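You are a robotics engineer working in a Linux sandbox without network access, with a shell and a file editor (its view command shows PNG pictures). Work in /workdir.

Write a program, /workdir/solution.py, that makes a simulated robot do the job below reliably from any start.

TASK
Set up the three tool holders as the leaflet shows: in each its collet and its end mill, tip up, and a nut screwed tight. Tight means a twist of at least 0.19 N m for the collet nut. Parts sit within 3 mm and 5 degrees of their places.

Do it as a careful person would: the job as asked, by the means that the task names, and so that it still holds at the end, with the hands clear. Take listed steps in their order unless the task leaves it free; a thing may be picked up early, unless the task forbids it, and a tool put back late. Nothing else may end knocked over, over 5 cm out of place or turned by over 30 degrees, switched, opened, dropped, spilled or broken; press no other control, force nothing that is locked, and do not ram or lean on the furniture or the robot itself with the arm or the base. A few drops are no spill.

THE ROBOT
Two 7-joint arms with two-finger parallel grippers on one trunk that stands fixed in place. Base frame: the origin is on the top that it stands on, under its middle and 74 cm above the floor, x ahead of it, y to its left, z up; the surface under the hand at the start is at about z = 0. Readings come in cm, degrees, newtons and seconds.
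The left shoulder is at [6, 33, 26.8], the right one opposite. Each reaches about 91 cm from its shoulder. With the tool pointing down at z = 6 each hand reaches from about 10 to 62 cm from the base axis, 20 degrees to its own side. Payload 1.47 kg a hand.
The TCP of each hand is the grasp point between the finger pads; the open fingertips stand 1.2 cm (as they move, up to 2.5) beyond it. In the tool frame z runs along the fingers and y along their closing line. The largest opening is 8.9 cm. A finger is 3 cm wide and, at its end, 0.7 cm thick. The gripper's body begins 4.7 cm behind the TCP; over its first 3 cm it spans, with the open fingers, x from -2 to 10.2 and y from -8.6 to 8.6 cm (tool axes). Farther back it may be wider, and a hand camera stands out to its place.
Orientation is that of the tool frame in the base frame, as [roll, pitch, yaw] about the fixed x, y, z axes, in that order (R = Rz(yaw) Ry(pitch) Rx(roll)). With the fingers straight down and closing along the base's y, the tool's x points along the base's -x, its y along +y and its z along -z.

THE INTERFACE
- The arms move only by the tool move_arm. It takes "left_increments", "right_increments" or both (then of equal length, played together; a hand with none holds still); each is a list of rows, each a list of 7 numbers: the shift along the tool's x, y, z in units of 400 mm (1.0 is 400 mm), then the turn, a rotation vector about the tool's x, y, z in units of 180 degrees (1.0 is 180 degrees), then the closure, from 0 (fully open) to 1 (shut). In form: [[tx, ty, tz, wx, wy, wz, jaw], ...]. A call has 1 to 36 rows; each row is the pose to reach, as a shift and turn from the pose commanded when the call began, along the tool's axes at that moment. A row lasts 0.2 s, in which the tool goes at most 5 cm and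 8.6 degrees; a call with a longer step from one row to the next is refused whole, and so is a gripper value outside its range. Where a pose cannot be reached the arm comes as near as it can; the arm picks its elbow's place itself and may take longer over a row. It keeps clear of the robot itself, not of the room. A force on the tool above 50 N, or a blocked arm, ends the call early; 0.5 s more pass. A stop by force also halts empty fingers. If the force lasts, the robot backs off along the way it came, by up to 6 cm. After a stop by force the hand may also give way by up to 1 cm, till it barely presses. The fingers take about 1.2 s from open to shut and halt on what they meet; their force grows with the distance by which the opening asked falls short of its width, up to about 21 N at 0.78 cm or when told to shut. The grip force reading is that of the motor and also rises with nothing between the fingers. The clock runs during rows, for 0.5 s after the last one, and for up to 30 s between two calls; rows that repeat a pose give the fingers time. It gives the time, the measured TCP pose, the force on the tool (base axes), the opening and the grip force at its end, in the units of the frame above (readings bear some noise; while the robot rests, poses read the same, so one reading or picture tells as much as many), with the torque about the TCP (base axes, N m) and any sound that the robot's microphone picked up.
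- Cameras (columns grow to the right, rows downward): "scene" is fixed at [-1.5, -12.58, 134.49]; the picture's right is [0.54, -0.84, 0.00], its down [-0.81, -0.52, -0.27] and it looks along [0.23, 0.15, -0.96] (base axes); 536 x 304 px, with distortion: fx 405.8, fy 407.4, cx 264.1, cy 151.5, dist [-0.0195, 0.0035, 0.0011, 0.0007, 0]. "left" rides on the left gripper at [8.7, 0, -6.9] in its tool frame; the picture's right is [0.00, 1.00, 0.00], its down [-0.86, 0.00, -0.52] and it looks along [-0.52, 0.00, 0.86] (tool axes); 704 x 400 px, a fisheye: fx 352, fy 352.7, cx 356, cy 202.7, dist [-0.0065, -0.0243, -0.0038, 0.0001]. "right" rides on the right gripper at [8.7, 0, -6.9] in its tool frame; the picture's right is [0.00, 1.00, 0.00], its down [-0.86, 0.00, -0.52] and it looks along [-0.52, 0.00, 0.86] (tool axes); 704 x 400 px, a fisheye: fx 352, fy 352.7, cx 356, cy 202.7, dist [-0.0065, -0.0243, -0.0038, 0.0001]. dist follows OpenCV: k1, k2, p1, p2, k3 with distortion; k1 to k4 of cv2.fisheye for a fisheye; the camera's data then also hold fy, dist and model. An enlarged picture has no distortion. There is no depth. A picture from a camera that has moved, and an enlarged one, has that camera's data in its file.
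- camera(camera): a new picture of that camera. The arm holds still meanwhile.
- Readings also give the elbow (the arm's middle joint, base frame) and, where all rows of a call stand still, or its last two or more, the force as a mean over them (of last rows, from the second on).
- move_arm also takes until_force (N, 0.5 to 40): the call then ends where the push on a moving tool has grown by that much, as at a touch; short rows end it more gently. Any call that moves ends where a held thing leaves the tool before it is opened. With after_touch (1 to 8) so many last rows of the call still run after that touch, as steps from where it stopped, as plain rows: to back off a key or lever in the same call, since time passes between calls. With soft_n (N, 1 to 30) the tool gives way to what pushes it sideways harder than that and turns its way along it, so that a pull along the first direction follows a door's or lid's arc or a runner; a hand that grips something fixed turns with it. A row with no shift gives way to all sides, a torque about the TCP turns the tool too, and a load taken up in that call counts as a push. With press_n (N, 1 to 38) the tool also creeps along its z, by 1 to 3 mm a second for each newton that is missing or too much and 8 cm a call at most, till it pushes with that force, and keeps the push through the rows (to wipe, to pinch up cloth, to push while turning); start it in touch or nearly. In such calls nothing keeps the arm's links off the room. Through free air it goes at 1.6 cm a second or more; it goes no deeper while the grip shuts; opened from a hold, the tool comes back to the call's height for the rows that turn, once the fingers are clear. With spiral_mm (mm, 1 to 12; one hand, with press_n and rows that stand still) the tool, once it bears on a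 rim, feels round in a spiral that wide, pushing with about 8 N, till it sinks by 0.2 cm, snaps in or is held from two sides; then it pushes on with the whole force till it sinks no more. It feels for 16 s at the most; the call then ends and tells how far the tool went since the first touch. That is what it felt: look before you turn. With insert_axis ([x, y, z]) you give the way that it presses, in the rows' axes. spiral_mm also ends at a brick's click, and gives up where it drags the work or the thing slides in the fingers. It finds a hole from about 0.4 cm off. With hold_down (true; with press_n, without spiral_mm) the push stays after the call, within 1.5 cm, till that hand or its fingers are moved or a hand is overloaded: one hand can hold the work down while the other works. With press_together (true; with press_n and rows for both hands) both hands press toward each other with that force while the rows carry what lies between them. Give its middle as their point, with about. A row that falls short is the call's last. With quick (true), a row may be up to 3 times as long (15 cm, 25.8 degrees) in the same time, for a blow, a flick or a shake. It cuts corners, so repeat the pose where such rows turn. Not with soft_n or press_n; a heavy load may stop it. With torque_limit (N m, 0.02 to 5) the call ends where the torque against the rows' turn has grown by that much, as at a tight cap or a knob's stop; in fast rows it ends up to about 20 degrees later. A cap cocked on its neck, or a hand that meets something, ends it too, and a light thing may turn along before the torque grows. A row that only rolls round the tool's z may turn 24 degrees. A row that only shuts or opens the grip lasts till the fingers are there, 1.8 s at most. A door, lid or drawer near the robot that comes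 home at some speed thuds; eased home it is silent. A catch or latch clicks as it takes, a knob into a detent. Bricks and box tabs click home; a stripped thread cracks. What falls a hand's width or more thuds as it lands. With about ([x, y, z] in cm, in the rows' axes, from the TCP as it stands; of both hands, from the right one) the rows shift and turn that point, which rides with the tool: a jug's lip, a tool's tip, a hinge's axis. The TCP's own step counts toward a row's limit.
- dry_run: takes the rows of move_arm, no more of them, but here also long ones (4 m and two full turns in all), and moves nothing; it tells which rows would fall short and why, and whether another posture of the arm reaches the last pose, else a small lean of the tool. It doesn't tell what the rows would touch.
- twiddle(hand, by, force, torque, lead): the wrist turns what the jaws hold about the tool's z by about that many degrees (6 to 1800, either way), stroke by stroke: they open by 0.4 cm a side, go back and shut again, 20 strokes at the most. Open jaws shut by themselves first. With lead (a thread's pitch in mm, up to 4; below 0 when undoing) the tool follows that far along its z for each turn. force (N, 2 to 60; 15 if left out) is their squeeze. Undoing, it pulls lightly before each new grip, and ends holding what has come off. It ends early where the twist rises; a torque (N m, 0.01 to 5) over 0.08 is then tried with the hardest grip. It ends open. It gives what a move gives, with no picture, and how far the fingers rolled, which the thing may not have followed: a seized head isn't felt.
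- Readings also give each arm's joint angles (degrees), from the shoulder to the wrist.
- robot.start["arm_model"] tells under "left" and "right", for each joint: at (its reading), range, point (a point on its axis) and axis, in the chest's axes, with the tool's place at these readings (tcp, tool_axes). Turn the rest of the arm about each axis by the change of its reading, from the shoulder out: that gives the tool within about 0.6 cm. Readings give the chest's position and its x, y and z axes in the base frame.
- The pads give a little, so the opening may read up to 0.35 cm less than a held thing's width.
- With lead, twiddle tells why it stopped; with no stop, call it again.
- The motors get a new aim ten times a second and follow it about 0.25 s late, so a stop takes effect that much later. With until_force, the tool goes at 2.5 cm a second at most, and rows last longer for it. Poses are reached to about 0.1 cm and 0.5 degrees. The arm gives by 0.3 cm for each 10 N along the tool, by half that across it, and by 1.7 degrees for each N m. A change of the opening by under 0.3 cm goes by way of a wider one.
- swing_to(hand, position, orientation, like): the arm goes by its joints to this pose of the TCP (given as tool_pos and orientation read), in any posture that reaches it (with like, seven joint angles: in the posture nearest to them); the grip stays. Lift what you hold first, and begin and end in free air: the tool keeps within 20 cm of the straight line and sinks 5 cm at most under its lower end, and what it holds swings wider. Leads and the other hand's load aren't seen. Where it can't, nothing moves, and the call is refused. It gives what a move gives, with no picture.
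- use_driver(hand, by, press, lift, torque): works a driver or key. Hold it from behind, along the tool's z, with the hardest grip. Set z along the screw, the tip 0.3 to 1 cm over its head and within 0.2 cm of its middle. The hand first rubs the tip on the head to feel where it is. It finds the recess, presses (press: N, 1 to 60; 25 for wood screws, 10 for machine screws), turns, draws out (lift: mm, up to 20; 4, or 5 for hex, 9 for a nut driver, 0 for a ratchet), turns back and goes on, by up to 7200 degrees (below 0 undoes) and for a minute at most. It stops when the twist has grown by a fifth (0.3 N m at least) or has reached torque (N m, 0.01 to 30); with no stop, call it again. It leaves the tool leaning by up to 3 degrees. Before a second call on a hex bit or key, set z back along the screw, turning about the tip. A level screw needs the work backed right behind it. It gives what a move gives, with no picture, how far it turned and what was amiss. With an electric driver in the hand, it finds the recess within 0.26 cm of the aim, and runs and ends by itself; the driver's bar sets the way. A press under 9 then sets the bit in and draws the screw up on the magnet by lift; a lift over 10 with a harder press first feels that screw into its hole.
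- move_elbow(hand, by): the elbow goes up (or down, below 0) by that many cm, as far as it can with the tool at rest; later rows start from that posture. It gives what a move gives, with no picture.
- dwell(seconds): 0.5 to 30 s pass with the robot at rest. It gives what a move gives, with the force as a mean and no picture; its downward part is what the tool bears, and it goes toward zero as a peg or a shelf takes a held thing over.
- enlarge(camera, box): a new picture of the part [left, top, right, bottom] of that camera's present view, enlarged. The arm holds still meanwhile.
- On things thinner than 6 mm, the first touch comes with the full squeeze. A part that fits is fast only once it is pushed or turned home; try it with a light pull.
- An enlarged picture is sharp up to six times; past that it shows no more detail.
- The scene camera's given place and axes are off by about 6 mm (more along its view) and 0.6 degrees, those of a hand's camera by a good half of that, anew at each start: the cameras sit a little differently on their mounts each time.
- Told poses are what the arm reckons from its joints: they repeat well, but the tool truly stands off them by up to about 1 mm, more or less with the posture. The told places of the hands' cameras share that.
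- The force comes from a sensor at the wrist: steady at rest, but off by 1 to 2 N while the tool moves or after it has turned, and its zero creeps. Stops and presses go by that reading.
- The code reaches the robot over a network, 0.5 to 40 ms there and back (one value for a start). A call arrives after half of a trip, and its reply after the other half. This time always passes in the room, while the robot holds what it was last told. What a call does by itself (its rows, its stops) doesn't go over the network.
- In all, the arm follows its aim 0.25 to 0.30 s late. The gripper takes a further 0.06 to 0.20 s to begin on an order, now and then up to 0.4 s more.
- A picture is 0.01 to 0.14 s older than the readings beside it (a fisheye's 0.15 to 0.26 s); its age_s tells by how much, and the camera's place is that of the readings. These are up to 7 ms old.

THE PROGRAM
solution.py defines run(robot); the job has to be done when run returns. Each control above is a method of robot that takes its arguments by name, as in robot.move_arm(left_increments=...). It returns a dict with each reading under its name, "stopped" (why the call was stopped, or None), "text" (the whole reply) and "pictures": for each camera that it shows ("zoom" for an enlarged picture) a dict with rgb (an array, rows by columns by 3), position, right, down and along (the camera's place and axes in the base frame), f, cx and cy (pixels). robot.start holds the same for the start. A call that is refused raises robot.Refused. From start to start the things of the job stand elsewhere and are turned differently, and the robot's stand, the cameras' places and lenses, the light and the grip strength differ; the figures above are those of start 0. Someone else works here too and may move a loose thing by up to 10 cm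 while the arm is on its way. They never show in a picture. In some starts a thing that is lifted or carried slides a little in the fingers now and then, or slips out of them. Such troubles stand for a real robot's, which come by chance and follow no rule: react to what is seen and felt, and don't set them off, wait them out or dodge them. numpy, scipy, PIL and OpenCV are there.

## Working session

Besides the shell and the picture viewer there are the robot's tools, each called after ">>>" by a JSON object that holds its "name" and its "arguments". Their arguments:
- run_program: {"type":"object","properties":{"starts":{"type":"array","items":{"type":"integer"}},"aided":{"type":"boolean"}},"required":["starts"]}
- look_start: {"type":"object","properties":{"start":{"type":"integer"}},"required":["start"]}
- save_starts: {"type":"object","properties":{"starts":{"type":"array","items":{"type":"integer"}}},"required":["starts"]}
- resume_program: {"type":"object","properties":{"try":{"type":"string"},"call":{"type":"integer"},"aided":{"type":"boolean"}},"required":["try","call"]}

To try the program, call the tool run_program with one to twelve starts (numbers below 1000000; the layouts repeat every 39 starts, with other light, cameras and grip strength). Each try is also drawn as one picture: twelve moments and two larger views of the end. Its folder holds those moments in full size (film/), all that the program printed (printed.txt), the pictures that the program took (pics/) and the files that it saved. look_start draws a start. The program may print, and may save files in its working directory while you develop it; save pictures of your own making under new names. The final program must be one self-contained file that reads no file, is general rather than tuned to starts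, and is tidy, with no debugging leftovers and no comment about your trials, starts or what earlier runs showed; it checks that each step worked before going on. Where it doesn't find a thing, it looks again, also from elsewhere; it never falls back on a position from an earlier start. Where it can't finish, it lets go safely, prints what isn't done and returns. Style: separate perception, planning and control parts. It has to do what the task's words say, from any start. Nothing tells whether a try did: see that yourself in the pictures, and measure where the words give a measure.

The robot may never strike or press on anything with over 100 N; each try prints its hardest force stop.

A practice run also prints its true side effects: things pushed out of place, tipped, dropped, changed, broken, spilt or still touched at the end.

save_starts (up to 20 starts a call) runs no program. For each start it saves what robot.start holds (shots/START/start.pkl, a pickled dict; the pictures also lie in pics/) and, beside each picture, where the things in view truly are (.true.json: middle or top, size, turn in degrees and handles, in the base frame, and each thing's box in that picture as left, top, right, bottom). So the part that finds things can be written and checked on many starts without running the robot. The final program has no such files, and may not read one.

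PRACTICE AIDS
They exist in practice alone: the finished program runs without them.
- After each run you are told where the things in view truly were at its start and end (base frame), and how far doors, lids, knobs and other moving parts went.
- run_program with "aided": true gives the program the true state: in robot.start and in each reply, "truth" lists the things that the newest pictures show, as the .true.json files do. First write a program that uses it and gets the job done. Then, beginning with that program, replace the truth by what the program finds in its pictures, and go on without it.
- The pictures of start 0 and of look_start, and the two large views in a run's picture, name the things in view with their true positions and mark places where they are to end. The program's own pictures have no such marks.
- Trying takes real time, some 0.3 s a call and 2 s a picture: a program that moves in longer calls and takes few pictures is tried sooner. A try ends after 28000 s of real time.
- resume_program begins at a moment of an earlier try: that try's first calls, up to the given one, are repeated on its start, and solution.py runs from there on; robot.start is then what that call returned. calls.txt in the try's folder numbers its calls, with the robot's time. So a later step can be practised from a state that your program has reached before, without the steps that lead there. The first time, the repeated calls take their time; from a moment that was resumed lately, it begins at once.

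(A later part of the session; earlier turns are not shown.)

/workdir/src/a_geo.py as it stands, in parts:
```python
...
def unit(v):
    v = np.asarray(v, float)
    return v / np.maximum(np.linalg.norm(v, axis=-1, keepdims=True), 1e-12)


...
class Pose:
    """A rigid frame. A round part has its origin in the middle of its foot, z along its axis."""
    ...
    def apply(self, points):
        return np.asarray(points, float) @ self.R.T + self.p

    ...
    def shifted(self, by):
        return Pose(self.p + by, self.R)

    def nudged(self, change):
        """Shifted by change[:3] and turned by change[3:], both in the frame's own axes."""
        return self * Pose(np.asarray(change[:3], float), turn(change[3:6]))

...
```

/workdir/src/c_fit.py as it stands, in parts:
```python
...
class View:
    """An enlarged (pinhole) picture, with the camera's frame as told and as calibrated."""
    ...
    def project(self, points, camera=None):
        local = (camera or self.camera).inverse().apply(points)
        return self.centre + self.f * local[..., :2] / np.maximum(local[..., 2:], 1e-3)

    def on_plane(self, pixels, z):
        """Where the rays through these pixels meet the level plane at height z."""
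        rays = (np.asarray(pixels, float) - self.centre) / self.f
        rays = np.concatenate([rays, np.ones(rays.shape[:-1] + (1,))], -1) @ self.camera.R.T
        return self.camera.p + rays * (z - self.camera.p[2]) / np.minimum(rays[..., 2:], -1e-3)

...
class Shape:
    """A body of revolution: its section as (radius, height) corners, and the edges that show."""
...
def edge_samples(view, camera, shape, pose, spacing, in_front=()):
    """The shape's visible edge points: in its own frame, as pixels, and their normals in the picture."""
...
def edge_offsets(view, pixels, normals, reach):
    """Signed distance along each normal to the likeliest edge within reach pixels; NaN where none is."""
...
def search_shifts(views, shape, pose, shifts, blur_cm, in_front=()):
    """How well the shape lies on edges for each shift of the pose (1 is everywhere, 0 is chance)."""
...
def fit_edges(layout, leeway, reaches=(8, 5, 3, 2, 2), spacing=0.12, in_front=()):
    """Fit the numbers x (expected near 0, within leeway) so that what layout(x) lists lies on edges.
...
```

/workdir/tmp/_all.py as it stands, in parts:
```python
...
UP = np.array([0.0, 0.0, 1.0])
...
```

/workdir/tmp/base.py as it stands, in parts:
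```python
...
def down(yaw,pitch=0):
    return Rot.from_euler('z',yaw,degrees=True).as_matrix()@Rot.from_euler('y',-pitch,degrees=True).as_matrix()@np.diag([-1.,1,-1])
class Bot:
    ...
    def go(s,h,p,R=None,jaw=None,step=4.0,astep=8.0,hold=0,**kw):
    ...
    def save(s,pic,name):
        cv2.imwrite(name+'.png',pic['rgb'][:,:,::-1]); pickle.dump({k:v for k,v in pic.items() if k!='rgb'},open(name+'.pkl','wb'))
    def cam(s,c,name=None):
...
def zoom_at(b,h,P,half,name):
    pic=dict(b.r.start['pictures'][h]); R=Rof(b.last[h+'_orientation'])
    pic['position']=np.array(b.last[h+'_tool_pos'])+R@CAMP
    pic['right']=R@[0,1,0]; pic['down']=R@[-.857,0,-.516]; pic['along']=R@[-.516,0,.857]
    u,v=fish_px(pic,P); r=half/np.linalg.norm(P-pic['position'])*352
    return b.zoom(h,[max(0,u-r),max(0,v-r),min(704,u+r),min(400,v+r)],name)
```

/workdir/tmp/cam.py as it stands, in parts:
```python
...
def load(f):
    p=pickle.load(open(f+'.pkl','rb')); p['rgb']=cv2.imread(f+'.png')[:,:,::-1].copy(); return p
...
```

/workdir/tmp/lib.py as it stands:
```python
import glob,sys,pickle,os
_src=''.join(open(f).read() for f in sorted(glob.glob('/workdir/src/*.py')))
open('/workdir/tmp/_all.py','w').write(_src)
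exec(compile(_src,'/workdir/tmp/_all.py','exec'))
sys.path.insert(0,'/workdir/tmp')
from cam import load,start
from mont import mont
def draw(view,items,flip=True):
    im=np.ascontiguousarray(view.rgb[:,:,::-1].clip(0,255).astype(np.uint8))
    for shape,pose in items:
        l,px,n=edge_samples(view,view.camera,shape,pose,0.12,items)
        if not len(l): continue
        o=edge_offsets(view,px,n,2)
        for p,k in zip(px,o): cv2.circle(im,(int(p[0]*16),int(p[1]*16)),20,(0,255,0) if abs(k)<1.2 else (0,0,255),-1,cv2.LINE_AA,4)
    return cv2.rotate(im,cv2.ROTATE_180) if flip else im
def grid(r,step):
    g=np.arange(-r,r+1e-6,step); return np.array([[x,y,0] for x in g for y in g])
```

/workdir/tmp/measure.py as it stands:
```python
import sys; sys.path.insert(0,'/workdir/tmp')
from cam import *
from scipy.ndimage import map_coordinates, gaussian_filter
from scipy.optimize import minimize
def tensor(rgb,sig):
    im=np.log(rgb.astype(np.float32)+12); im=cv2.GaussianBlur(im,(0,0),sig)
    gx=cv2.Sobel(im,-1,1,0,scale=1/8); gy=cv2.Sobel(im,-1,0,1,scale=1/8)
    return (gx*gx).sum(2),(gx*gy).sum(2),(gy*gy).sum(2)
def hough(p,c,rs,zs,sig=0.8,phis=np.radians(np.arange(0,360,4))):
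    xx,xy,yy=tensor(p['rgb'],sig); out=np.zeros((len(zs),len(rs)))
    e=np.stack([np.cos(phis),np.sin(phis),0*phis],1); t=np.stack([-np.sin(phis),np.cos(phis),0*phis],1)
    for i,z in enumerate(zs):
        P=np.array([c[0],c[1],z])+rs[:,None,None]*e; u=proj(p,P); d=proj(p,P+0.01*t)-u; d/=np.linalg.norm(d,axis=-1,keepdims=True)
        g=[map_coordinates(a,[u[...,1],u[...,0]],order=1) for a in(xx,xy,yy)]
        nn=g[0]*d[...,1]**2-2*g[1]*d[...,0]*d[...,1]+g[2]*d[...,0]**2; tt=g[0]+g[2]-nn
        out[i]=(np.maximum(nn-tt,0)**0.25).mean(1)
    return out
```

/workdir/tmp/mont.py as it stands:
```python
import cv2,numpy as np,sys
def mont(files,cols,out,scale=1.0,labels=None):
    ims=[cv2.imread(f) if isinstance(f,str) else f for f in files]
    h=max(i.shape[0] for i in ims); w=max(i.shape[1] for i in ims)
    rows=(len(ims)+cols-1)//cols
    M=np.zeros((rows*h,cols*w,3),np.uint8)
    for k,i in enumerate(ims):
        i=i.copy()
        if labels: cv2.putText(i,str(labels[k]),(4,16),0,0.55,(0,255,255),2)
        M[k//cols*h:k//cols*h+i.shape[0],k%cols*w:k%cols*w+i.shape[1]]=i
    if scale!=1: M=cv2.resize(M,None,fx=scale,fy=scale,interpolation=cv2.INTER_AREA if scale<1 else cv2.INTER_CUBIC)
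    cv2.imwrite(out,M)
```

View /workdir/tmp/a.png

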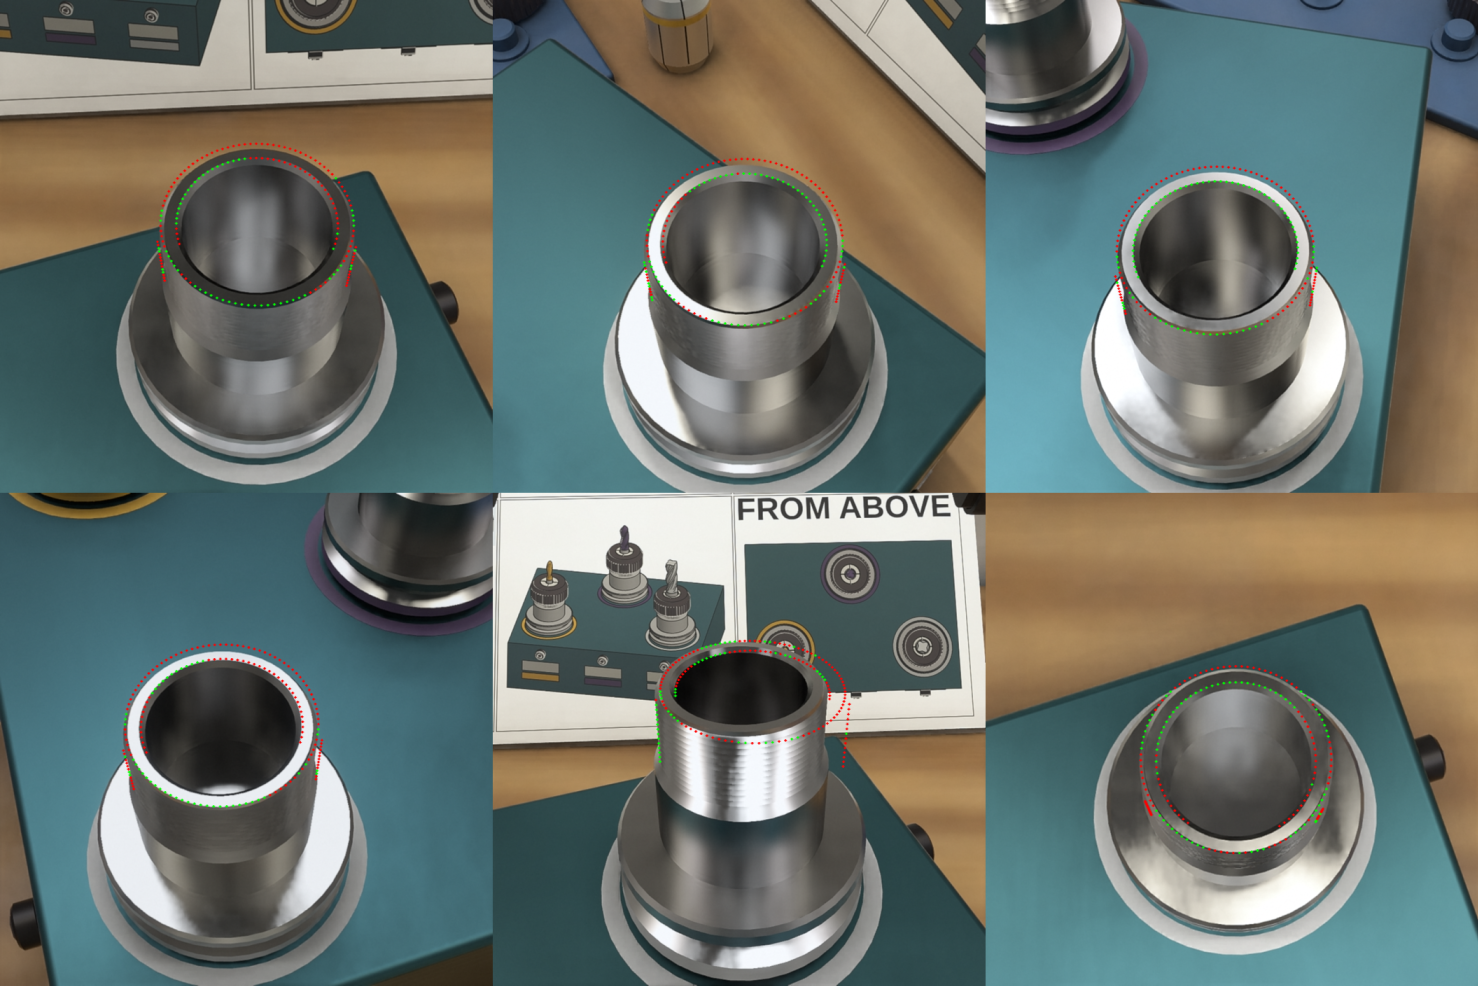

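```bash
cd /workdir; cat > tmp/t1.py <<'E'
exec(open('/workdir/tmp/lib.py').read())
from scipy.optimize import least_squares
V=[View(load(f'runs/005_start0/hold{i}')) for i in range(6)]
def ring(r): return Shape([(r-.01,-.01),(r,-.01),(r,0),(r-.01,0)],[(r,0)],[])
# hand-picked (left,right,near) in montage pixels
def px(i,x,y): return np.array([703-(x/.7-704*(i%3)),703-(y/.7-704*(i//3))])
pick={'ring':[((116,355),(397,355),(256,484)),((603,372),(887,372),(745,503)),((1081,380),(1363,380),(1222,510)),((88,858),(367,858),(228,988)),((601,890),(883,890),(742,1000)),((1093,818),(1376,818),(1235,954))],
 'top':[((163,225),(350,225),(256,306)),((650,245),(838,245),(744,324)),((1122,250),(1309,250),(1215,329)),((127,728),(314,728),(221,806)),((660,690),(822,690),(741,735)),((1144,760),(1329,760),(1236,850))]}
pts={}
for name,r,z in(('ring',4.0,7.3),('top',1.85,13.3)):
  for i,v in enumerate(V):
    P=v.on_plane(np.array([px(i,*q) for q in pick[name][i]]),z); c=(P[0]+P[1])/2; rr=np.linalg.norm(P[0]-P[1])/2
    u=unit((P[2]-c)); c=P[2]-u*rr
    c=v.camera.p+(c-v.camera.p)*r/rr
    S=ring(r); pose=Pose(c)
    if name=='ring':
        def edges(eye,sp,S=S):
            a,b=Shape.edges(S,eye,sp); k=(unit(a)@unit(eye*[1,1,0]))>-0.1; return a[k],b[k]
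        S.edges=edges
    x,s=fit_edges(lambda x:[(v,v.camera,S,pose.shifted(x))],[1,1,1],(10,6,3,2,2),0.06)
    pose=pose.shifted(x); l,p,n=edge_samples(v,v.camera,S,pose,0.06); o=edge_offsets(v,p,n,2); k=abs(o)<1
    pts[name,i]=(p[k]+o[k,None]*n[k])
    print(name,i,rr.round(3),pose.p.round(2),round(s,2),np.nanstd(o[k]).round(2))
def res(x):
    out=[]
    for (name,i),p in pts.items():
        v=V[i]; v.camera=v.told.nudged(x[:6]); r,z=(x[8],x[9]) if name=='ring' else (x[10],x[11])
        P=v.on_plane(p,z); d=P[:,:2]-x[6:8]; g=np.linalg.norm(d,axis=1)
        Q=np.c_[x[6:8]+d/g[:,None]*r,np.full(len(d),z)]
        out.append(np.sign(g-r)*np.linalg.norm(v.project(Q)-p,axis=1))
    return np.concatenate(out)
r=least_squares(res,np.r_[np.zeros(6),41.3,4.5,4,7.3,1.85,13.3],loss='soft_l1'); print(r.x.round(3),np.degrees(r.x[3:6]).round(2),np.std(r.fun))
x=r.x; res(x); pickle.dump(x,open('tmp/he0.pkl','wb'))
import measure
rs=np.arange(1.2,4.2,.01); zs=np.arange(6.5,13.7,.01); Hs=0
for v in V:
    p=dict(rgb=v.rgb,position=v.camera.p,right=v.camera.R[:,0],down=v.camera.R[:,1],along=v.camera.R[:,2],f=v.f,cx=v.centre[0],cy=v.centre[1])
    Hs=Hs+measure.hough(p,x[6:8],rs,zs)
from scipy.ndimage import maximum_filter
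m=(Hs==maximum_filter(Hs,5)); idx=np.argwhere(m); idx=idx[np.argsort(-Hs[m])][:25]
for i,j in idx: print(rs[j].round(2),zs[i].round(2),Hs[i,j].round(2),end=' | ')
im=((Hs-Hs.min())/np.ptp(Hs)*255).astype(np.uint8)[::-1]; cv2.imwrite('tmp/a.png',im)
E
python3 tmp/t1.py
```

```text
ring 0 3.684 [41.78  4.61  5.75] 1.0 0.24
ring 1 3.674 [41.46  4.77  5.78] 1.0 0.29
ring 2 3.638 [41.13  4.64  5.61] 1.0 0.17
ring 3 3.646 [41.05  4.38  5.69] 1.0 0.12
ring 4 3.529 [41.97  4.76  5.87] 1.0 0.32
ring 5 3.706 [41.16  4.74  5.34] 1.0 0.12
top 0 1.834 [41.08  4.7  13.14] 0.97 0.34
top 1 1.815 [41.08  4.27 13.15] 0.94 0.36
top 2 1.802 [41.41  4.14 12.97] 1.0 0.31
top 3 1.829 [41.69  4.41 13.06] 1.0 0.15
top 4 1.655 [41.12  4.83 12.65] 0.62 0.38
top 5 1.844 [40.8   4.8  13.44] 0.78 0.43
[-2.4500e-01 -8.0400e-01  1.5150e+00 -7.7000e-02  6.0000e-03  1.1000e-02
  4.1413e+01  4.5840e+00  3.2740e+00  8.2560e+00  1.7560e+00  1.2927e+01] [-4.39  0.36  0.65] 4.818422073491521
1.75 12.88 1.78 | 1.47 12.85 1.77 | 1.65 13.21 1.62 | 1.75 13.01 1.6 | 1.43 12.79 1.55 | 1.67 12.73 1.52 | 1.54 12.99 1.52 | 2.81 9.57 1.5 | 2.85 9.44 1.48 | 2.84 9.4 1.48 | 1.55 13.07 1.42 | 2.84 8.32 1.39 | 2.76 9.72 1.38 | 1.63 12.66 1.34 | 1.83 12.68 1.34 | 2.85 8.67 1.31 | 1.84 12.73 1.31 | 3.27 8.28 1.28 | 1.62 12.77 1.28 | 2.85 9.19 1.25 | 2.88 9.26 1.25 | 3.0 9.12 1.24 | 2.97 9.03 1.24 | 1.54 12.49 1.23 | 2.92 8.88 1.21 | 
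```

View /workdir/tmp/a.png

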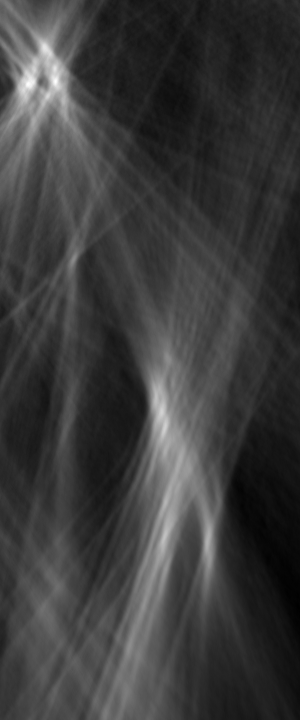

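```bash
cd /workdir; python3 - <<'E'
s=open('tmp/t1.py').read()
s=s.replace("def res(x):","del pts['top',4],pts['top',5]\ndef res(x):")
s=s.replace("x=r.x; res(x);","k=0\nfor key,p in pts.items(): print(key,r.fun[k:k+len(p)].mean().round(2),r.fun[k:k+len(p)].std().round(2),end='; '); k+=len(p)\nx=r.x; res(x);")
s=s.replace("    print(name,i,rr","    0 and print(name,i,rr")
open('tmp/t1.py','w').write(s)
E
python3 tmp/t1.py
```

```text
[-1.3800e-01 -1.0330e+00 -1.2990e+00 -4.5000e-02 -2.0000e-03  1.3000e-02
  4.1402e+01  4.4730e+00  4.1450e+00  5.9330e+00  2.1480e+00  1.2220e+01] [-2.57 -0.11  0.73] 4.354639152753604
('ring', 0) -1.82 1.81; ('ring', 1) 1.25 2.24; ('ring', 2) 0.96 1.55; ('ring', 3) -1.01 1.55; ('ring', 4) 4.26 12.11; ('ring', 5) 0.51 1.73; ('top', 0) 0.83 2.31; ('top', 1) 0.77 1.78; ('top', 2) -0.51 4.58; ('top', 3) -0.02 2.76; 1.89 12.25 1.81 | 2.16 12.11 1.68 | 2.05 11.9 1.66 | 1.81 12.08 1.63 | 1.82 12.11 1.63 | 2.11 12.01 1.62 | 1.79 11.93 1.61 | 2.02 12.47 1.61 | 1.78 12.02 1.61 | 3.52 7.78 1.56 | 3.52 7.75 1.56 | 2.16 12.25 1.52 | 3.58 7.6 1.51 | 2.0 11.76 1.51 | 1.72 11.92 1.49 | 3.47 7.92 1.48 | 3.52 7.44 1.41 | 3.61 7.45 1.4 | 3.76 7.14 1.35 | 3.76 7.09 1.34 | 1.65 11.76 1.32 | 3.66 6.84 1.32 | 3.65 6.8 1.32 | 1.9 11.78 1.31 | 1.91 11.61 1.3 | 
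```

```bash
cd /workdir; sed -i "s/pickle.dump({k:v for k,v in pic.items() if k!='rgb'},/pickle.dump({**{k:v for k,v in pic.items() if k!='rgb'},'read':{k:v for k,v in s.last.items() if k.startswith(('left_','right_'))}},/" tmp/base.py; cat tmp/base.py > solution.py; cat >> solution.py <<'E'
def run(robot):
    b=Bot(robot); t0=time.time()
    H=np.array([41.4,4.5,13.3])
    for i,(yaw,pit,z) in enumerate([(0,0,19),(0,35,19),(0,-25,22),(0,0,26),(70,0,19),(140,0,19),(210,0,19),(210,0,26)]):
        b.go('left',[H[0],H[1],26],down(yaw,0))
        b.go('left',[H[0],H[1],z],down(yaw,pit),hold=5)
        zoom_at(b,'left',H-[0,0,2],5,f'hold{i}')
        b.go('left',[H[0],H[1],26],down(yaw,0))
    b.go('left',[36,30,26],down(100,0))
    for nm,C,views in (('col',[34.4,42.8,2.1],[(100,0,10),(0,0,10),(0,35,8),(0,50,6),(170,0,9)]),('nut',[46,41.8,1.1],[(100,0,9),(0,0,9),(0,35,7),(0,50,6)]),('cols',[48,22.3,2.1],[(0,0,13),(70,0,13),(70,35,11)])):
      C=np.array(C)
      for i,(yaw,pit,z) in enumerate(views):
        b.go('left',[C[0],C[1],18],down(yaw,0))
        b.go('left',[C[0],C[1],z],down(yaw,pit),hold=5)
        zoom_at(b,'left',C,3.5,f'{nm}{i}')
        b.go('left',[C[0],C[1],18],down(yaw,0))
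    b.go('left',[36,30,28],down(70,0))
    for i,C in enumerate([[26.9,-16.5,5],[33.9,-19.5,5],[40.9,-22.5,5.5]]):
        C=np.array(C)
        b.go('right',[C[0],C[1],24],down(0,0))
        b.go('right',[C[0],C[1],15],down(0,0),hold=5)
        zoom_at(b,'right',C+[0,0,1],4.5,f'mill{i}_0')
        b.go('right',[C[0],C[1],24],down(0,0))
        b.go('right',[C[0],C[1],24],down(-90,0))
        b.go('right',[C[0],C[1],16],down(-90,0),hold=5)
        zoom_at(b,'right',C+[0,0,1],4.5,f'mill{i}_1')
        b.go('right',[C[0],C[1],24],down(-90,0))
        b.go('right',[C[0],C[1],24],down(-170,0))
        b.go('right',[C[0]+2,C[1],14],down(-170,20),hold=5)
        zoom_at(b,'right',C+[0,0,.5],5,f'mill{i}_2')
        b.go('right',[C[0],C[1],24],down(-170,0)); b.go('right',[C[0],C[1],24],down(-90,0))
    print('real',time.time()-t0)
E
```

```text
(no output)
```

>>> {"name": "run_program", "arguments": {"starts": [0]}}

```text
start 0: the program ran to its end; ended at 172 s after 121 calls; force stops 0; side effects: none; picture: runs/008_start0/film.png
truly, at the start (base frame, cm): setting block middle [32.1, 5.6, 6.7], turned 18.0 degrees; small collet middle [48.0, 22.3, 2.1], turned 167.0 degrees; small end mill middle [26.9, -16.5, 4.6], turned -90.0 degrees; medium collet middle [34.4, 42.8, 2.1], turned -142.0 degrees; medium end mill middle [33.9, -19.5, 5.0], turned -90.0 degrees; large collet middle [18.7, 38.4, 2.1], turned -27.0 degrees; large end mill middle [40.9, -22.5, 5.4], turned -90.0 degrees; collet nut middle [46.0, 41.8, 1.1], turned -174.0 degrees; collet nut middle [19.4, 26.5, 1.1], turned 114.0 degrees; collet nut middle [41.8, 29.6, 2.0], turned -177.0 degrees; end mill board middle [33.5, -19.5, 1.7], turned -90.0 degrees; leaflet middle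 [65.0, 11.8, 13.3], turned -87.0 degrees; collet board middle [33.5, 30.5, 0.9], turned -90.0 degrees; blue t-shirt middle [61.9, -34.3, 4.4], its own corners (two of the hem, then the upper outer ends) [[61.8, -22.0, 0.2], [62.6, -36.2, 0.1], [52.3, -24.1, 0.1], [67.6, -27.1, 0.1]], the middle of its top edge [58.5, -47.9, 0.5], 13% lying open; window housing middle [54.5, -10.5, 73.6], turned -90.0 degrees
truly, at the end (base frame, cm): setting block middle [32.1, 5.6, 6.7], turned 18.0 degrees; small collet middle [48.0, 22.3, 2.1], turned 167.0 degrees; small end mill middle [26.9, -16.5, 4.6], turned -90.0 degrees; medium collet middle [34.4, 42.8, 2.1], turned -142.0 degrees; medium end mill middle [33.9, -19.5, 5.0], turned -90.0 degrees; large collet middle [18.7, 38.4, 2.1], turned -27.0 degrees; large end mill middle [40.9, -22.5, 5.4], turned -90.0 degrees; collet nut middle [46.0, 41.8, 1.1], turned -174.0 degrees; collet nut middle [19.4, 26.5, 1.1], turned 114.0 degrees; collet nut middle [41.8, 29.6, 2.0], turned -177.0 degrees; end mill board middle [33.5, -19.5, 1.7], turned -90.0 degrees; collet board middle [33.5, 30.5, 0.9], turned -90.0 degrees; blue t-shirt middle [61.9, -34.3, 4.4], its own corners (two of the hem, then the upper outer ends) [[61.8, -22.0, 0.2], [62.6, -36.2, 0.1], [52.3, -24.1, 0.1], [67.6, -27.1, 0.1]], the middle of its top edge [58.5, -47.9, 0.5], 13% lying open; grey t-shirt middle [61.4, 45.2, 5.4], its own corners (two of the hem, then the upper outer ends) [[58.5, 36.4, 0.2], [60.3, 41.2, 0.1], [67.5, 34.9, 1.7], [65.7, 38.0, 0.5]], the middle of its top edge [61.8, 48.1, 9.8], 10% lying open; leaflet middle [65.0, 11.8, 13.3], turned -87.0 degrees
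real 192.94585394859314
```

```bash
cd /workdir; cat > tmp/t1.py <<'E'
exec(open('/workdir/tmp/lib.py').read())
from scipy.optimize import least_squares
np.set_printoptions(suppress=True,linewidth=200)
V=[View(load(f'runs/008_start0/hold{i}')) for i in range(8)]
def ring(r): return Shape([(r-.01,-.01),(r,-.01),(r,0),(r-.01,0)],[(r,0)],[])
pts={}
for name,r,z in(('ring',3.65,7.45),('top',1.83,13.2)):
  for i,v in enumerate(V):
    S=ring(r); pose=Pose(np.array([41.4,4.5,z]))
    if name=='ring':
        def edges(eye,sp,S=S):
            a,b=Shape.edges(S,eye,sp); k=(unit(a)@unit(eye*[1,1,0]))>-0.2; return a[k],b[k]
        S.edges=edges
    g=np.concatenate([grid(.7,.05)+[0,0,dz] for dz in (-.2,-.1,0,.1,.2)]); s=search_shifts([v],S,pose,g,0.02); pose=pose.shifted(g[s.argmax()])
    x,s=fit_edges(lambda x:[(v,v.camera,S,pose.shifted(x))],[1,1,1],(4,3,2,2),0.06)
    pose=pose.shifted(x); l,p,n=edge_samples(v,v.camera,S,pose,0.06); o=edge_offsets(v,p,n,2); k=abs(o)<1
    if s>.85: pts[name,i]=(p[k]+o[k,None]*n[k])
    print(name,i,pose.p.round(2),round(s,2),np.nanstd(o[k]).round(2))
def res(x):
    out=[]
    for (name,i),p in pts.items():
        v=V[i]; v.camera=v.told.nudged(x[:6]); r,z=(x[8],x[9]) if name=='ring' else (x[10],x[11])
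        P=v.on_plane(p,z); d=P[:,:2]-x[6:8]; g=np.linalg.norm(d,axis=1)
        Q=np.c_[x[6:8]+d/g[:,None]*r,np.full(len(d),z)]
        out.append(np.sign(g-r)*np.linalg.norm(v.project(Q)-p,axis=1))
    return np.concatenate(out)
r=least_squares(res,np.r_[np.zeros(6),41.3,4.5,3.65,7.4,1.85,13.3],loss='soft_l1'); print(r.x.round(3),np.degrees(r.x[3:6]).round(2),np.std(r.fun))
k=0
for key,p in pts.items(): print(key,r.fun[k:k+len(p)].mean().round(2),r.fun[k:k+len(p)].std().round(2),end='; '); k+=len(p)
x=r.x; res(x); pickle.dump(x,open('tmp/he0.pkl','wb'))
E
python3 tmp/t1.py
```

```text
ring 0 [40.76  4.77  7.38] 1.0 0.17
ring 1 [40.94  4.82  7.13] 1.0 0.23
ring 2 [40.74  4.77  7.66] 1.0 0.12
ring 3 [40.74  4.75  7.5 ] 1.0 0.15
ring 4 [40.97  4.22  7.38] 1.0 0.15
ring 5 [41.55  4.2   7.39] 1.0 0.15
ring 6 [41.77  4.77  7.4 ] 1.0 0.2
ring 7 [41.75  4.8   7.5 ] 1.0 0.18
top 0 [40.68  4.79 13.28] 0.83 0.39
top 1 [40.66  4.83 13.06] 0.77 0.42
top 2 [40.78  4.8  13.35] 0.94 0.33
top 3 [40.7   4.77 13.38] 0.95 0.38
top 4 [40.96  4.27 13.12] 0.97 0.18
top 5 [41.51  4.2  13.15] 1.0 0.22
top 6 [41.77  4.73 13.16] 1.0 0.17
top 7 [41.75  4.76 13.25] 1.0 0.13
[-0.248  0.406 -0.018 -0.002  0.005  0.001 41.258  4.64   3.707  7.342  1.856 13.219] [-0.11  0.28  0.08] 0.6475181794474174
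('ring', 0) -0.09 0.32; ('ring', 1) -0.3 0.78; ('ring', 2) 0.18 0.5; ('ring', 3) 0.11 0.19; ('ring', 4) -0.12 0.6; ('ring', 5) 0.17 0.38; ('ring', 6) 0.2 0.31; ('ring', 7) -0.33 0.27; ('top', 2) -0.38 0.6; ('top', 3) 0.97 1.21; ('top', 4) -0.34 0.99; ('top', 5) -0.03 0.36; ('top', 6) 0.11 0.17; ('top', 7) -0.05 0.31; 
```

```bash
cd /workdir; cat > tmp/t2.py <<'E'
exec(open('/workdir/tmp/lib.py').read())
import measure
from scipy.ndimage import maximum_filter
np.set_printoptions(suppress=True,linewidth=200)
he=pickle.load(open('tmp/he0.pkl','rb'))[:6]
def asd(v): return dict(rgb=v.rgb,position=v.camera.p,right=v.camera.R[:,0],down=v.camera.R[:,1],along=v.camera.R[:,2],f=v.f,cx=v.centre[0],cy=v.centre[1])
def ring(r): return Shape([(r-.01,-.01),(r,-.01),(r,0),(r-.01,0)],[(r,0)],[])
out=[]
for nm,n,c,rs,zs,top in (('hold',8,[41.258,4.64],np.arange(1.2,4,.01),np.arange(7,13.7,.01),None),('col',5,[34.4,42.8],np.arange(.3,1.8,.01),np.arange(-.3,4.5,.01),(1.18,4.1)),('nut',4,[46,41.8],np.arange(.9,2.8,.01),np.arange(-.3,2.7,.01),(1.25,2.25)),('cols',3,[48,22.3],np.arange(.2,1.8,.01),np.arange(-.3,4.5,.01),(1.18,4.1))):
    V=[View(load(f'runs/008_start0/{nm}{i}'),he) for i in range(n)]
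    if top:
        best=None
        for r in np.arange(top[0]-.1,top[0]+.1,.02):
            g=np.concatenate([grid(.3,.02)+[0,0,dz] for dz in np.arange(-.2,.21,.02)]); s=search_shifts(V,ring(r),Pose(np.r_[c,top[1]]),g,0.01)
            if best is None or s.max()>best[0]: best=(s.max(),r,np.r_[c,top[1]]+g[s.argmax()])
        print(nm,best); c=best[2][:2]
    Hs=sum(measure.hough(asd(v),c,rs,zs) for v in V)
    m=(Hs==maximum_filter(Hs,5)); idx=np.argwhere(m); idx=idx[np.argsort(-Hs[m])][:22 if nm=='hold' else 14]
    print(nm,' | '.join(f'{rs[j]:.2f} {zs[i]:.2f} {Hs[i,j]:.2f}' for i,j in idx))
    out.append(cv2.cvtColor(((Hs-Hs.min())/np.ptp(Hs)*255).astype(np.uint8)[::-1],cv2.COLOR_GRAY2BGR))
mont(out,4,'tmp/a.png')
mont([cv2.rotate(cv2.imread(f'runs/008_start0/{f}.png'),cv2.ROTATE_180) for f in ['mill0_0','mill0_2','mill1_1','mill1_2','mill2_0','mill2_2','col3','nut3']],4,'tmp/b.png',.6)
E
python3 tmp/t2.py
```

```text
hold 1.62 13.23 4.72 | 1.52 13.10 4.14 | 1.86 13.22 4.13 | 3.71 7.35 3.10 | 3.05 9.14 3.03 | 3.15 9.03 2.82 | 3.17 8.80 2.44 | 3.24 7.37 2.43 | 1.96 13.06 2.40 | 2.10 11.12 2.36 | 1.69 13.45 2.26 | 3.16 7.65 2.14 | 1.81 12.95 2.12 | 3.23 7.94 1.92 | 3.26 8.06 1.90 | 3.26 8.21 1.89 | 3.27 8.12 1.86 | 3.28 8.49 1.86 | 3.26 8.45 1.86 | 3.37 8.43 1.84 | 1.73 12.81 1.84 | 1.98 12.77 1.80
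col (np.float64(0.5947464031182117), np.float64(1.2), array([34.44, 42.76,  4.1 ]))
col 0.61 3.98 2.04 | 0.71 4.09 1.98 | 1.20 4.09 1.83 | 0.51 4.13 1.50 | 0.54 4.09 1.30 | 0.32 4.13 1.26 | 1.52 3.40 1.26 | 1.52 3.06 1.18 | 0.44 4.13 1.08 | 0.31 3.41 1.02 | 1.51 0.71 0.96 | 0.30 4.47 0.95 | 0.39 3.55 0.93 | 1.51 3.50 0.93
nut (np.float64(0.7112859401155178), np.float64(1.23), array([45.98, 41.76,  2.27]))
nut 1.22 2.27 1.82 | 2.14 2.26 1.15 | 2.48 1.64 0.81 | 2.49 0.08 0.79 | 2.47 1.74 0.60 | 2.39 -0.04 0.55 | 2.49 1.42 0.54 | 1.93 2.53 0.54 | 2.30 1.99 0.53 | 1.46 1.74 0.52 | 1.09 1.88 0.51 | 1.30 2.03 0.51 | 2.34 -0.05 0.51 | 2.16 -0.27 0.50
cols (np.float64(0.7022772691797022), np.float64(1.2), array([48.  , 22.3 ,  4.02]))
cols 0.41 3.91 1.84 | 1.21 4.01 1.05 | 0.52 4.01 1.01 | 1.51 3.42 0.77 | 1.51 3.30 0.77 | 0.24 3.44 0.69 | 1.52 2.97 0.67 | 0.49 4.09 0.65 | 1.50 0.59 0.63 | 0.28 3.47 0.59 | 0.27 3.59 0.54 | 1.46 3.16 0.51 | 1.30 0.01 0.49 | 1.39 0.23 0.49
```

View /workdir/tmp/b.png

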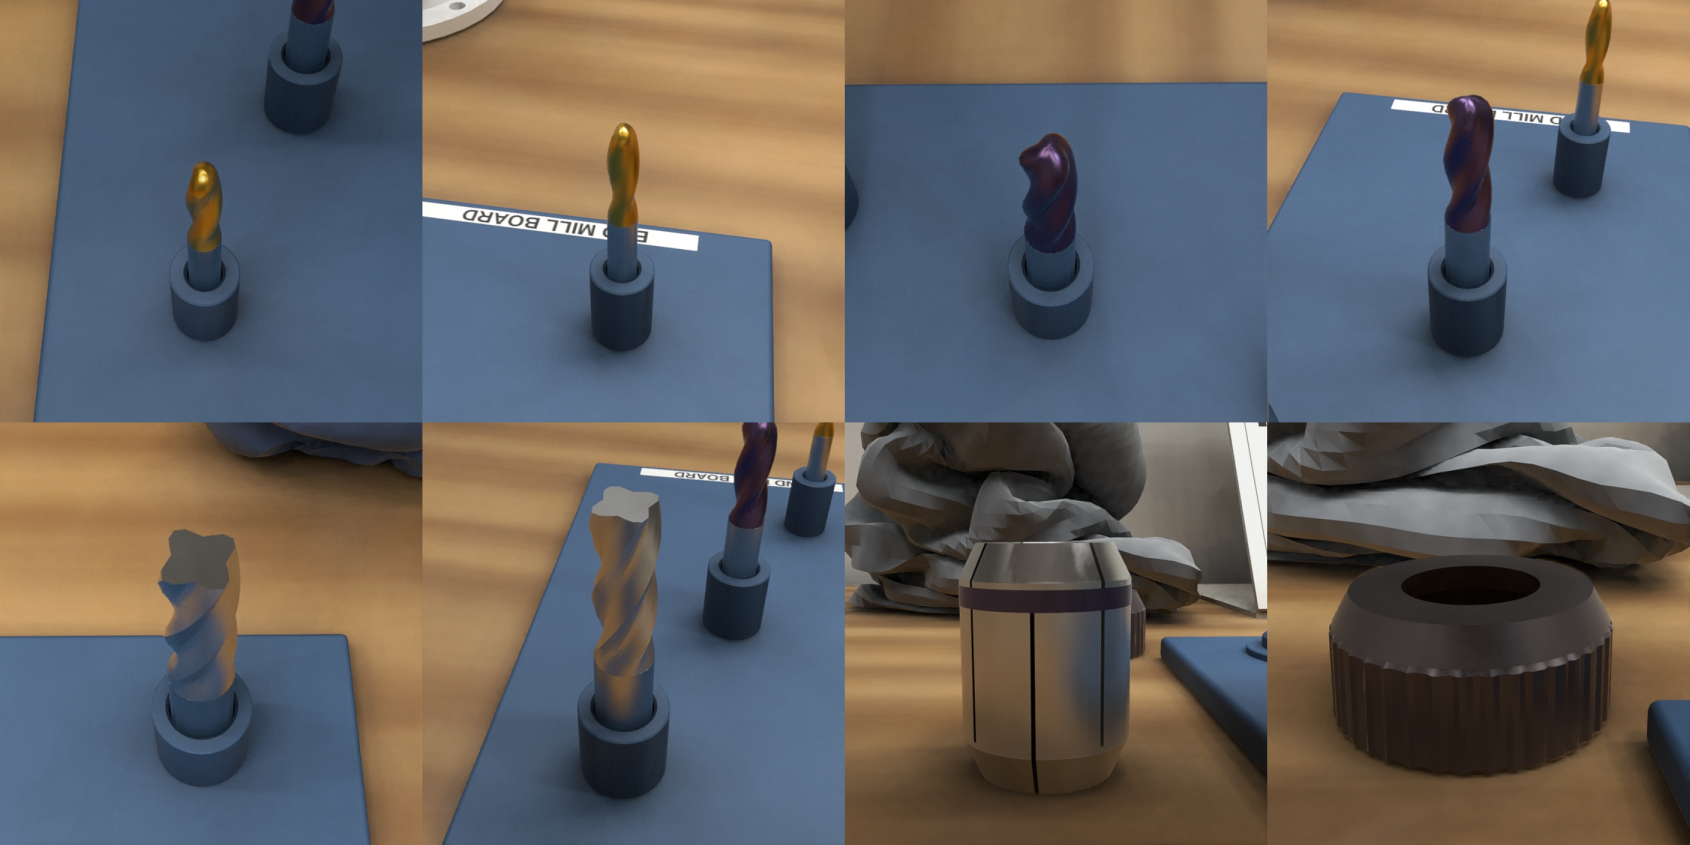

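```bash
cd /workdir; cat > tmp/refine.py <<'E'
def refine_shape(V,section,rings,sides,pose,fix=(0,),iters=4):
    rings=[list(r) for r in rings]; poses=[pose]*len(V)
    for it in range(iters):
        S=Shape(section,rings,sides)
        for i,v in enumerate(V):
            p=poses[i]; x,s=fit_edges(lambda x:[(v,v.camera,S,p.shifted(x))],[.05,.05,.05],(5,3,2,2) if it==0 else (2,2),0.08); poses[i]=p.shifted(x)
        rep=[]
        for k,(r,z) in enumerate(rings):
            S1=Shape(section,[(r,z)],[]); A=[];B=[];tot=0
            for v,p in zip(V,poses):
                l,px,n=edge_samples(v,v.camera,S1,p,0.06)
                if not len(l): continue
                o=edge_offsets(v,px,n,3); ok=np.isfinite(o); tot+=len(o)
                J=np.stack([((v.project(p.apply(l+d*1e-3))-px)*n).sum(1)*1e3 for d in (unit(l*[1,1,0]),UP)],1)
                A.append(J[ok]);B.append(o[ok])
            if not A: rep.append('none'); continue
            A=np.concatenate(A);B=np.concatenate(B); d=np.zeros(2)
            for soft in(3,2,1,.6,.6):
                w=1/(1+((B-A@d)/soft)**2)**2; d=np.linalg.solve(A.T@(A*w[:,None])+np.eye(2)*400,A.T@(w*B))
            rings[k]=[r+d[0],z+d[1]]; rep.append(f'({rings[k][0]:.3f},{rings[k][1]:.3f}) {np.sum(abs(B-A@d)<1)/tot:.2f}/{tot}')
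    print(' | '.join(rep))
    for sd in sides:
        S1=Shape(section,[],[sd]); o=[]
        for v,p in zip(V,poses):
            try: l,px,n=edge_samples(v,v.camera,S1,p,0.06)
            except ValueError: continue
            if len(l): o+=list(edge_offsets(v,px,n,4)/(((v.project(p.apply(l+unit(l*[1,1,0])*1e-3))-px)*n).sum(1)*1e3))
        print('  side',sd,np.nanpercentile(o,[25,50,75]).round(3),np.isfinite(o).mean().round(2))
    print('  shifts',[ (p.p-pose.p).round(3).tolist() for p in poses])
    return Shape(section,rings,sides),poses
E
cat > tmp/t3.py <<'E'
exec(open('/workdir/tmp/lib.py').read()); exec(open('/workdir/tmp/refine.py').read())
np.set_printoptions(suppress=True,linewidth=200)
he=pickle.load(open('tmp/he0.pkl','rb'))[:6]
L=lambda nm,n:[View(load(f'runs/008_start0/{nm}{i}'),he) for i in range(n)]
ims=[]
V=L('hold',8)
S,P=refine_shape(V,[(0,0),(3.0,0),(3.15,.3),(3.15,1.7),(3.05,1.8),(1.95,1.8),(1.95,3.8),(2,3.85),(2,5.75),(1.86,5.9),(1.62,5.9),(1.52,5.8),(1.52,3),(0,3)],
  [(3.71,0.02),(3.24,0.03),(3.15,1.7),(3.05,1.81),(2.0,3.87),(1.98,5.75),(1.86,5.9),(1.62,5.9),(1.52,5.78),(1.52,3.0)],[((2,3.9),(2,5.7)),((1.95,2),(1.95,3.7))],Pose(np.array([41.258,4.64,7.33])))
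ims+=[draw(V[i],[(S,P[i])]) for i in(1,5)]
V=L('col',5)
S,P=refine_shape(V,[(.61,0),(1.3,0),(1.5,.7),(1.5,3.5),(1.2,4.1),(.71,4.1),(.61,4)],[(1.2,4.1),(.71,4.1),(.61,3.99),(1.5,3.5),(1.52,3.4),(1.52,3.06),(1.5,.7),(1.3,0.02)],[((1.5,.75),(1.5,3)),((1.5,3.5),(1.2,4.1)),((1.3,0),(1.5,.7))],Pose(np.array([34.44,42.76,0])))
ims+=[draw(V[i],[(S,P[i])]) for i in(0,2)]
V=L('nut',4)
S,P=refine_shape(V,[(2.05,0),(2.4,0),(2.5,.1),(2.5,1.65),(2.14,2.26),(1.22,2.26),(1.5,1.7),(2.05,1.7)],[(1.22,2.27),(2.14,2.26),(2.48,1.66),(2.48,.08)],[((2.49,.1),(2.49,1.6)),((2.48,1.66),(2.14,2.26))],Pose(np.array([45.98,41.76,0])))
ims+=[draw(V[i],[(S,P[i])]) for i in(0,2)]
mont(ims,3,'tmp/a.png',.7)
E
python3 tmp/t3.py
```

```text
(3.708,0.020) 0.99/2029 | (3.240,0.025) 1.00/1183 | (3.151,1.702) 0.92/1929 | (3.052,1.807) 0.96/1834 | (1.947,3.713) 0.07/615 | (1.964,5.737) 0.51/816 | (1.853,5.907) 0.93/1552 | (1.626,5.908) 0.97/1360 | (1.517,5.781) 0.92/1241 | none
  side ((2, 3.9), (2, 5.7)) [-0.043 -0.037 -0.012] 0.96
  side ((1.95, 2), (1.95, 3.7)) [-0.043  0.001  0.041] 0.61
  shifts [[0.009, -0.006, -0.02], [0.02, 0.015, -0.026], [0.0, 0.01, -0.008], [0.001, -0.003, -0.01], [0.018, 0.002, -0.021], [0.0, -0.009, -0.008], [0.004, 0.007, -0.006], [-0.007, -0.005, -0.021]]
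(1.201,4.099) 0.93/625 | (0.716,4.099) 0.82/375 | (0.614,3.995) 0.95/237 | (1.500,3.497) 0.84/532 | (1.510,3.397) 0.85/445 | (1.509,3.049) 0.91/394 | (1.500,0.700) 0.94/380 | (1.236,-0.021) 0.72/32
  side ((1.5, 0.75), (1.5, 3)) [-0.008 -0.002  0.002] 1.0
  side ((1.5, 3.5), (1.2, 4.1)) [-0.013 -0.003  0.   ] 1.0
  side ((1.3, 0), (1.5, 0.7)) [-0.013 -0.006 -0.001] 0.95
  shifts [[-0.021, 0.011, -0.023], [-0.01, 0.017, -0.021], [0.004, -0.0, -0.018], [0.004, 0.012, 0.011], [-0.023, 0.001, -0.06]]
(1.226,2.265) 1.00/512 | (2.139,2.264) 0.95/892 | (2.483,1.629) 0.38/549 | (2.449,0.021) 0.72/188
  side ((2.49, 0.1), (2.49, 1.6)) [-0.005 -0.001  0.001] 0.96
  side ((2.48, 1.66), (2.14, 2.26)) [-0.012 -0.004 -0.   ] 1.0
  shifts [[0.056, -0.042, -0.012], [-0.008, -0.007, -0.002], [0.005, -0.007, -0.008], [0.006, -0.006, 0.02]]
```

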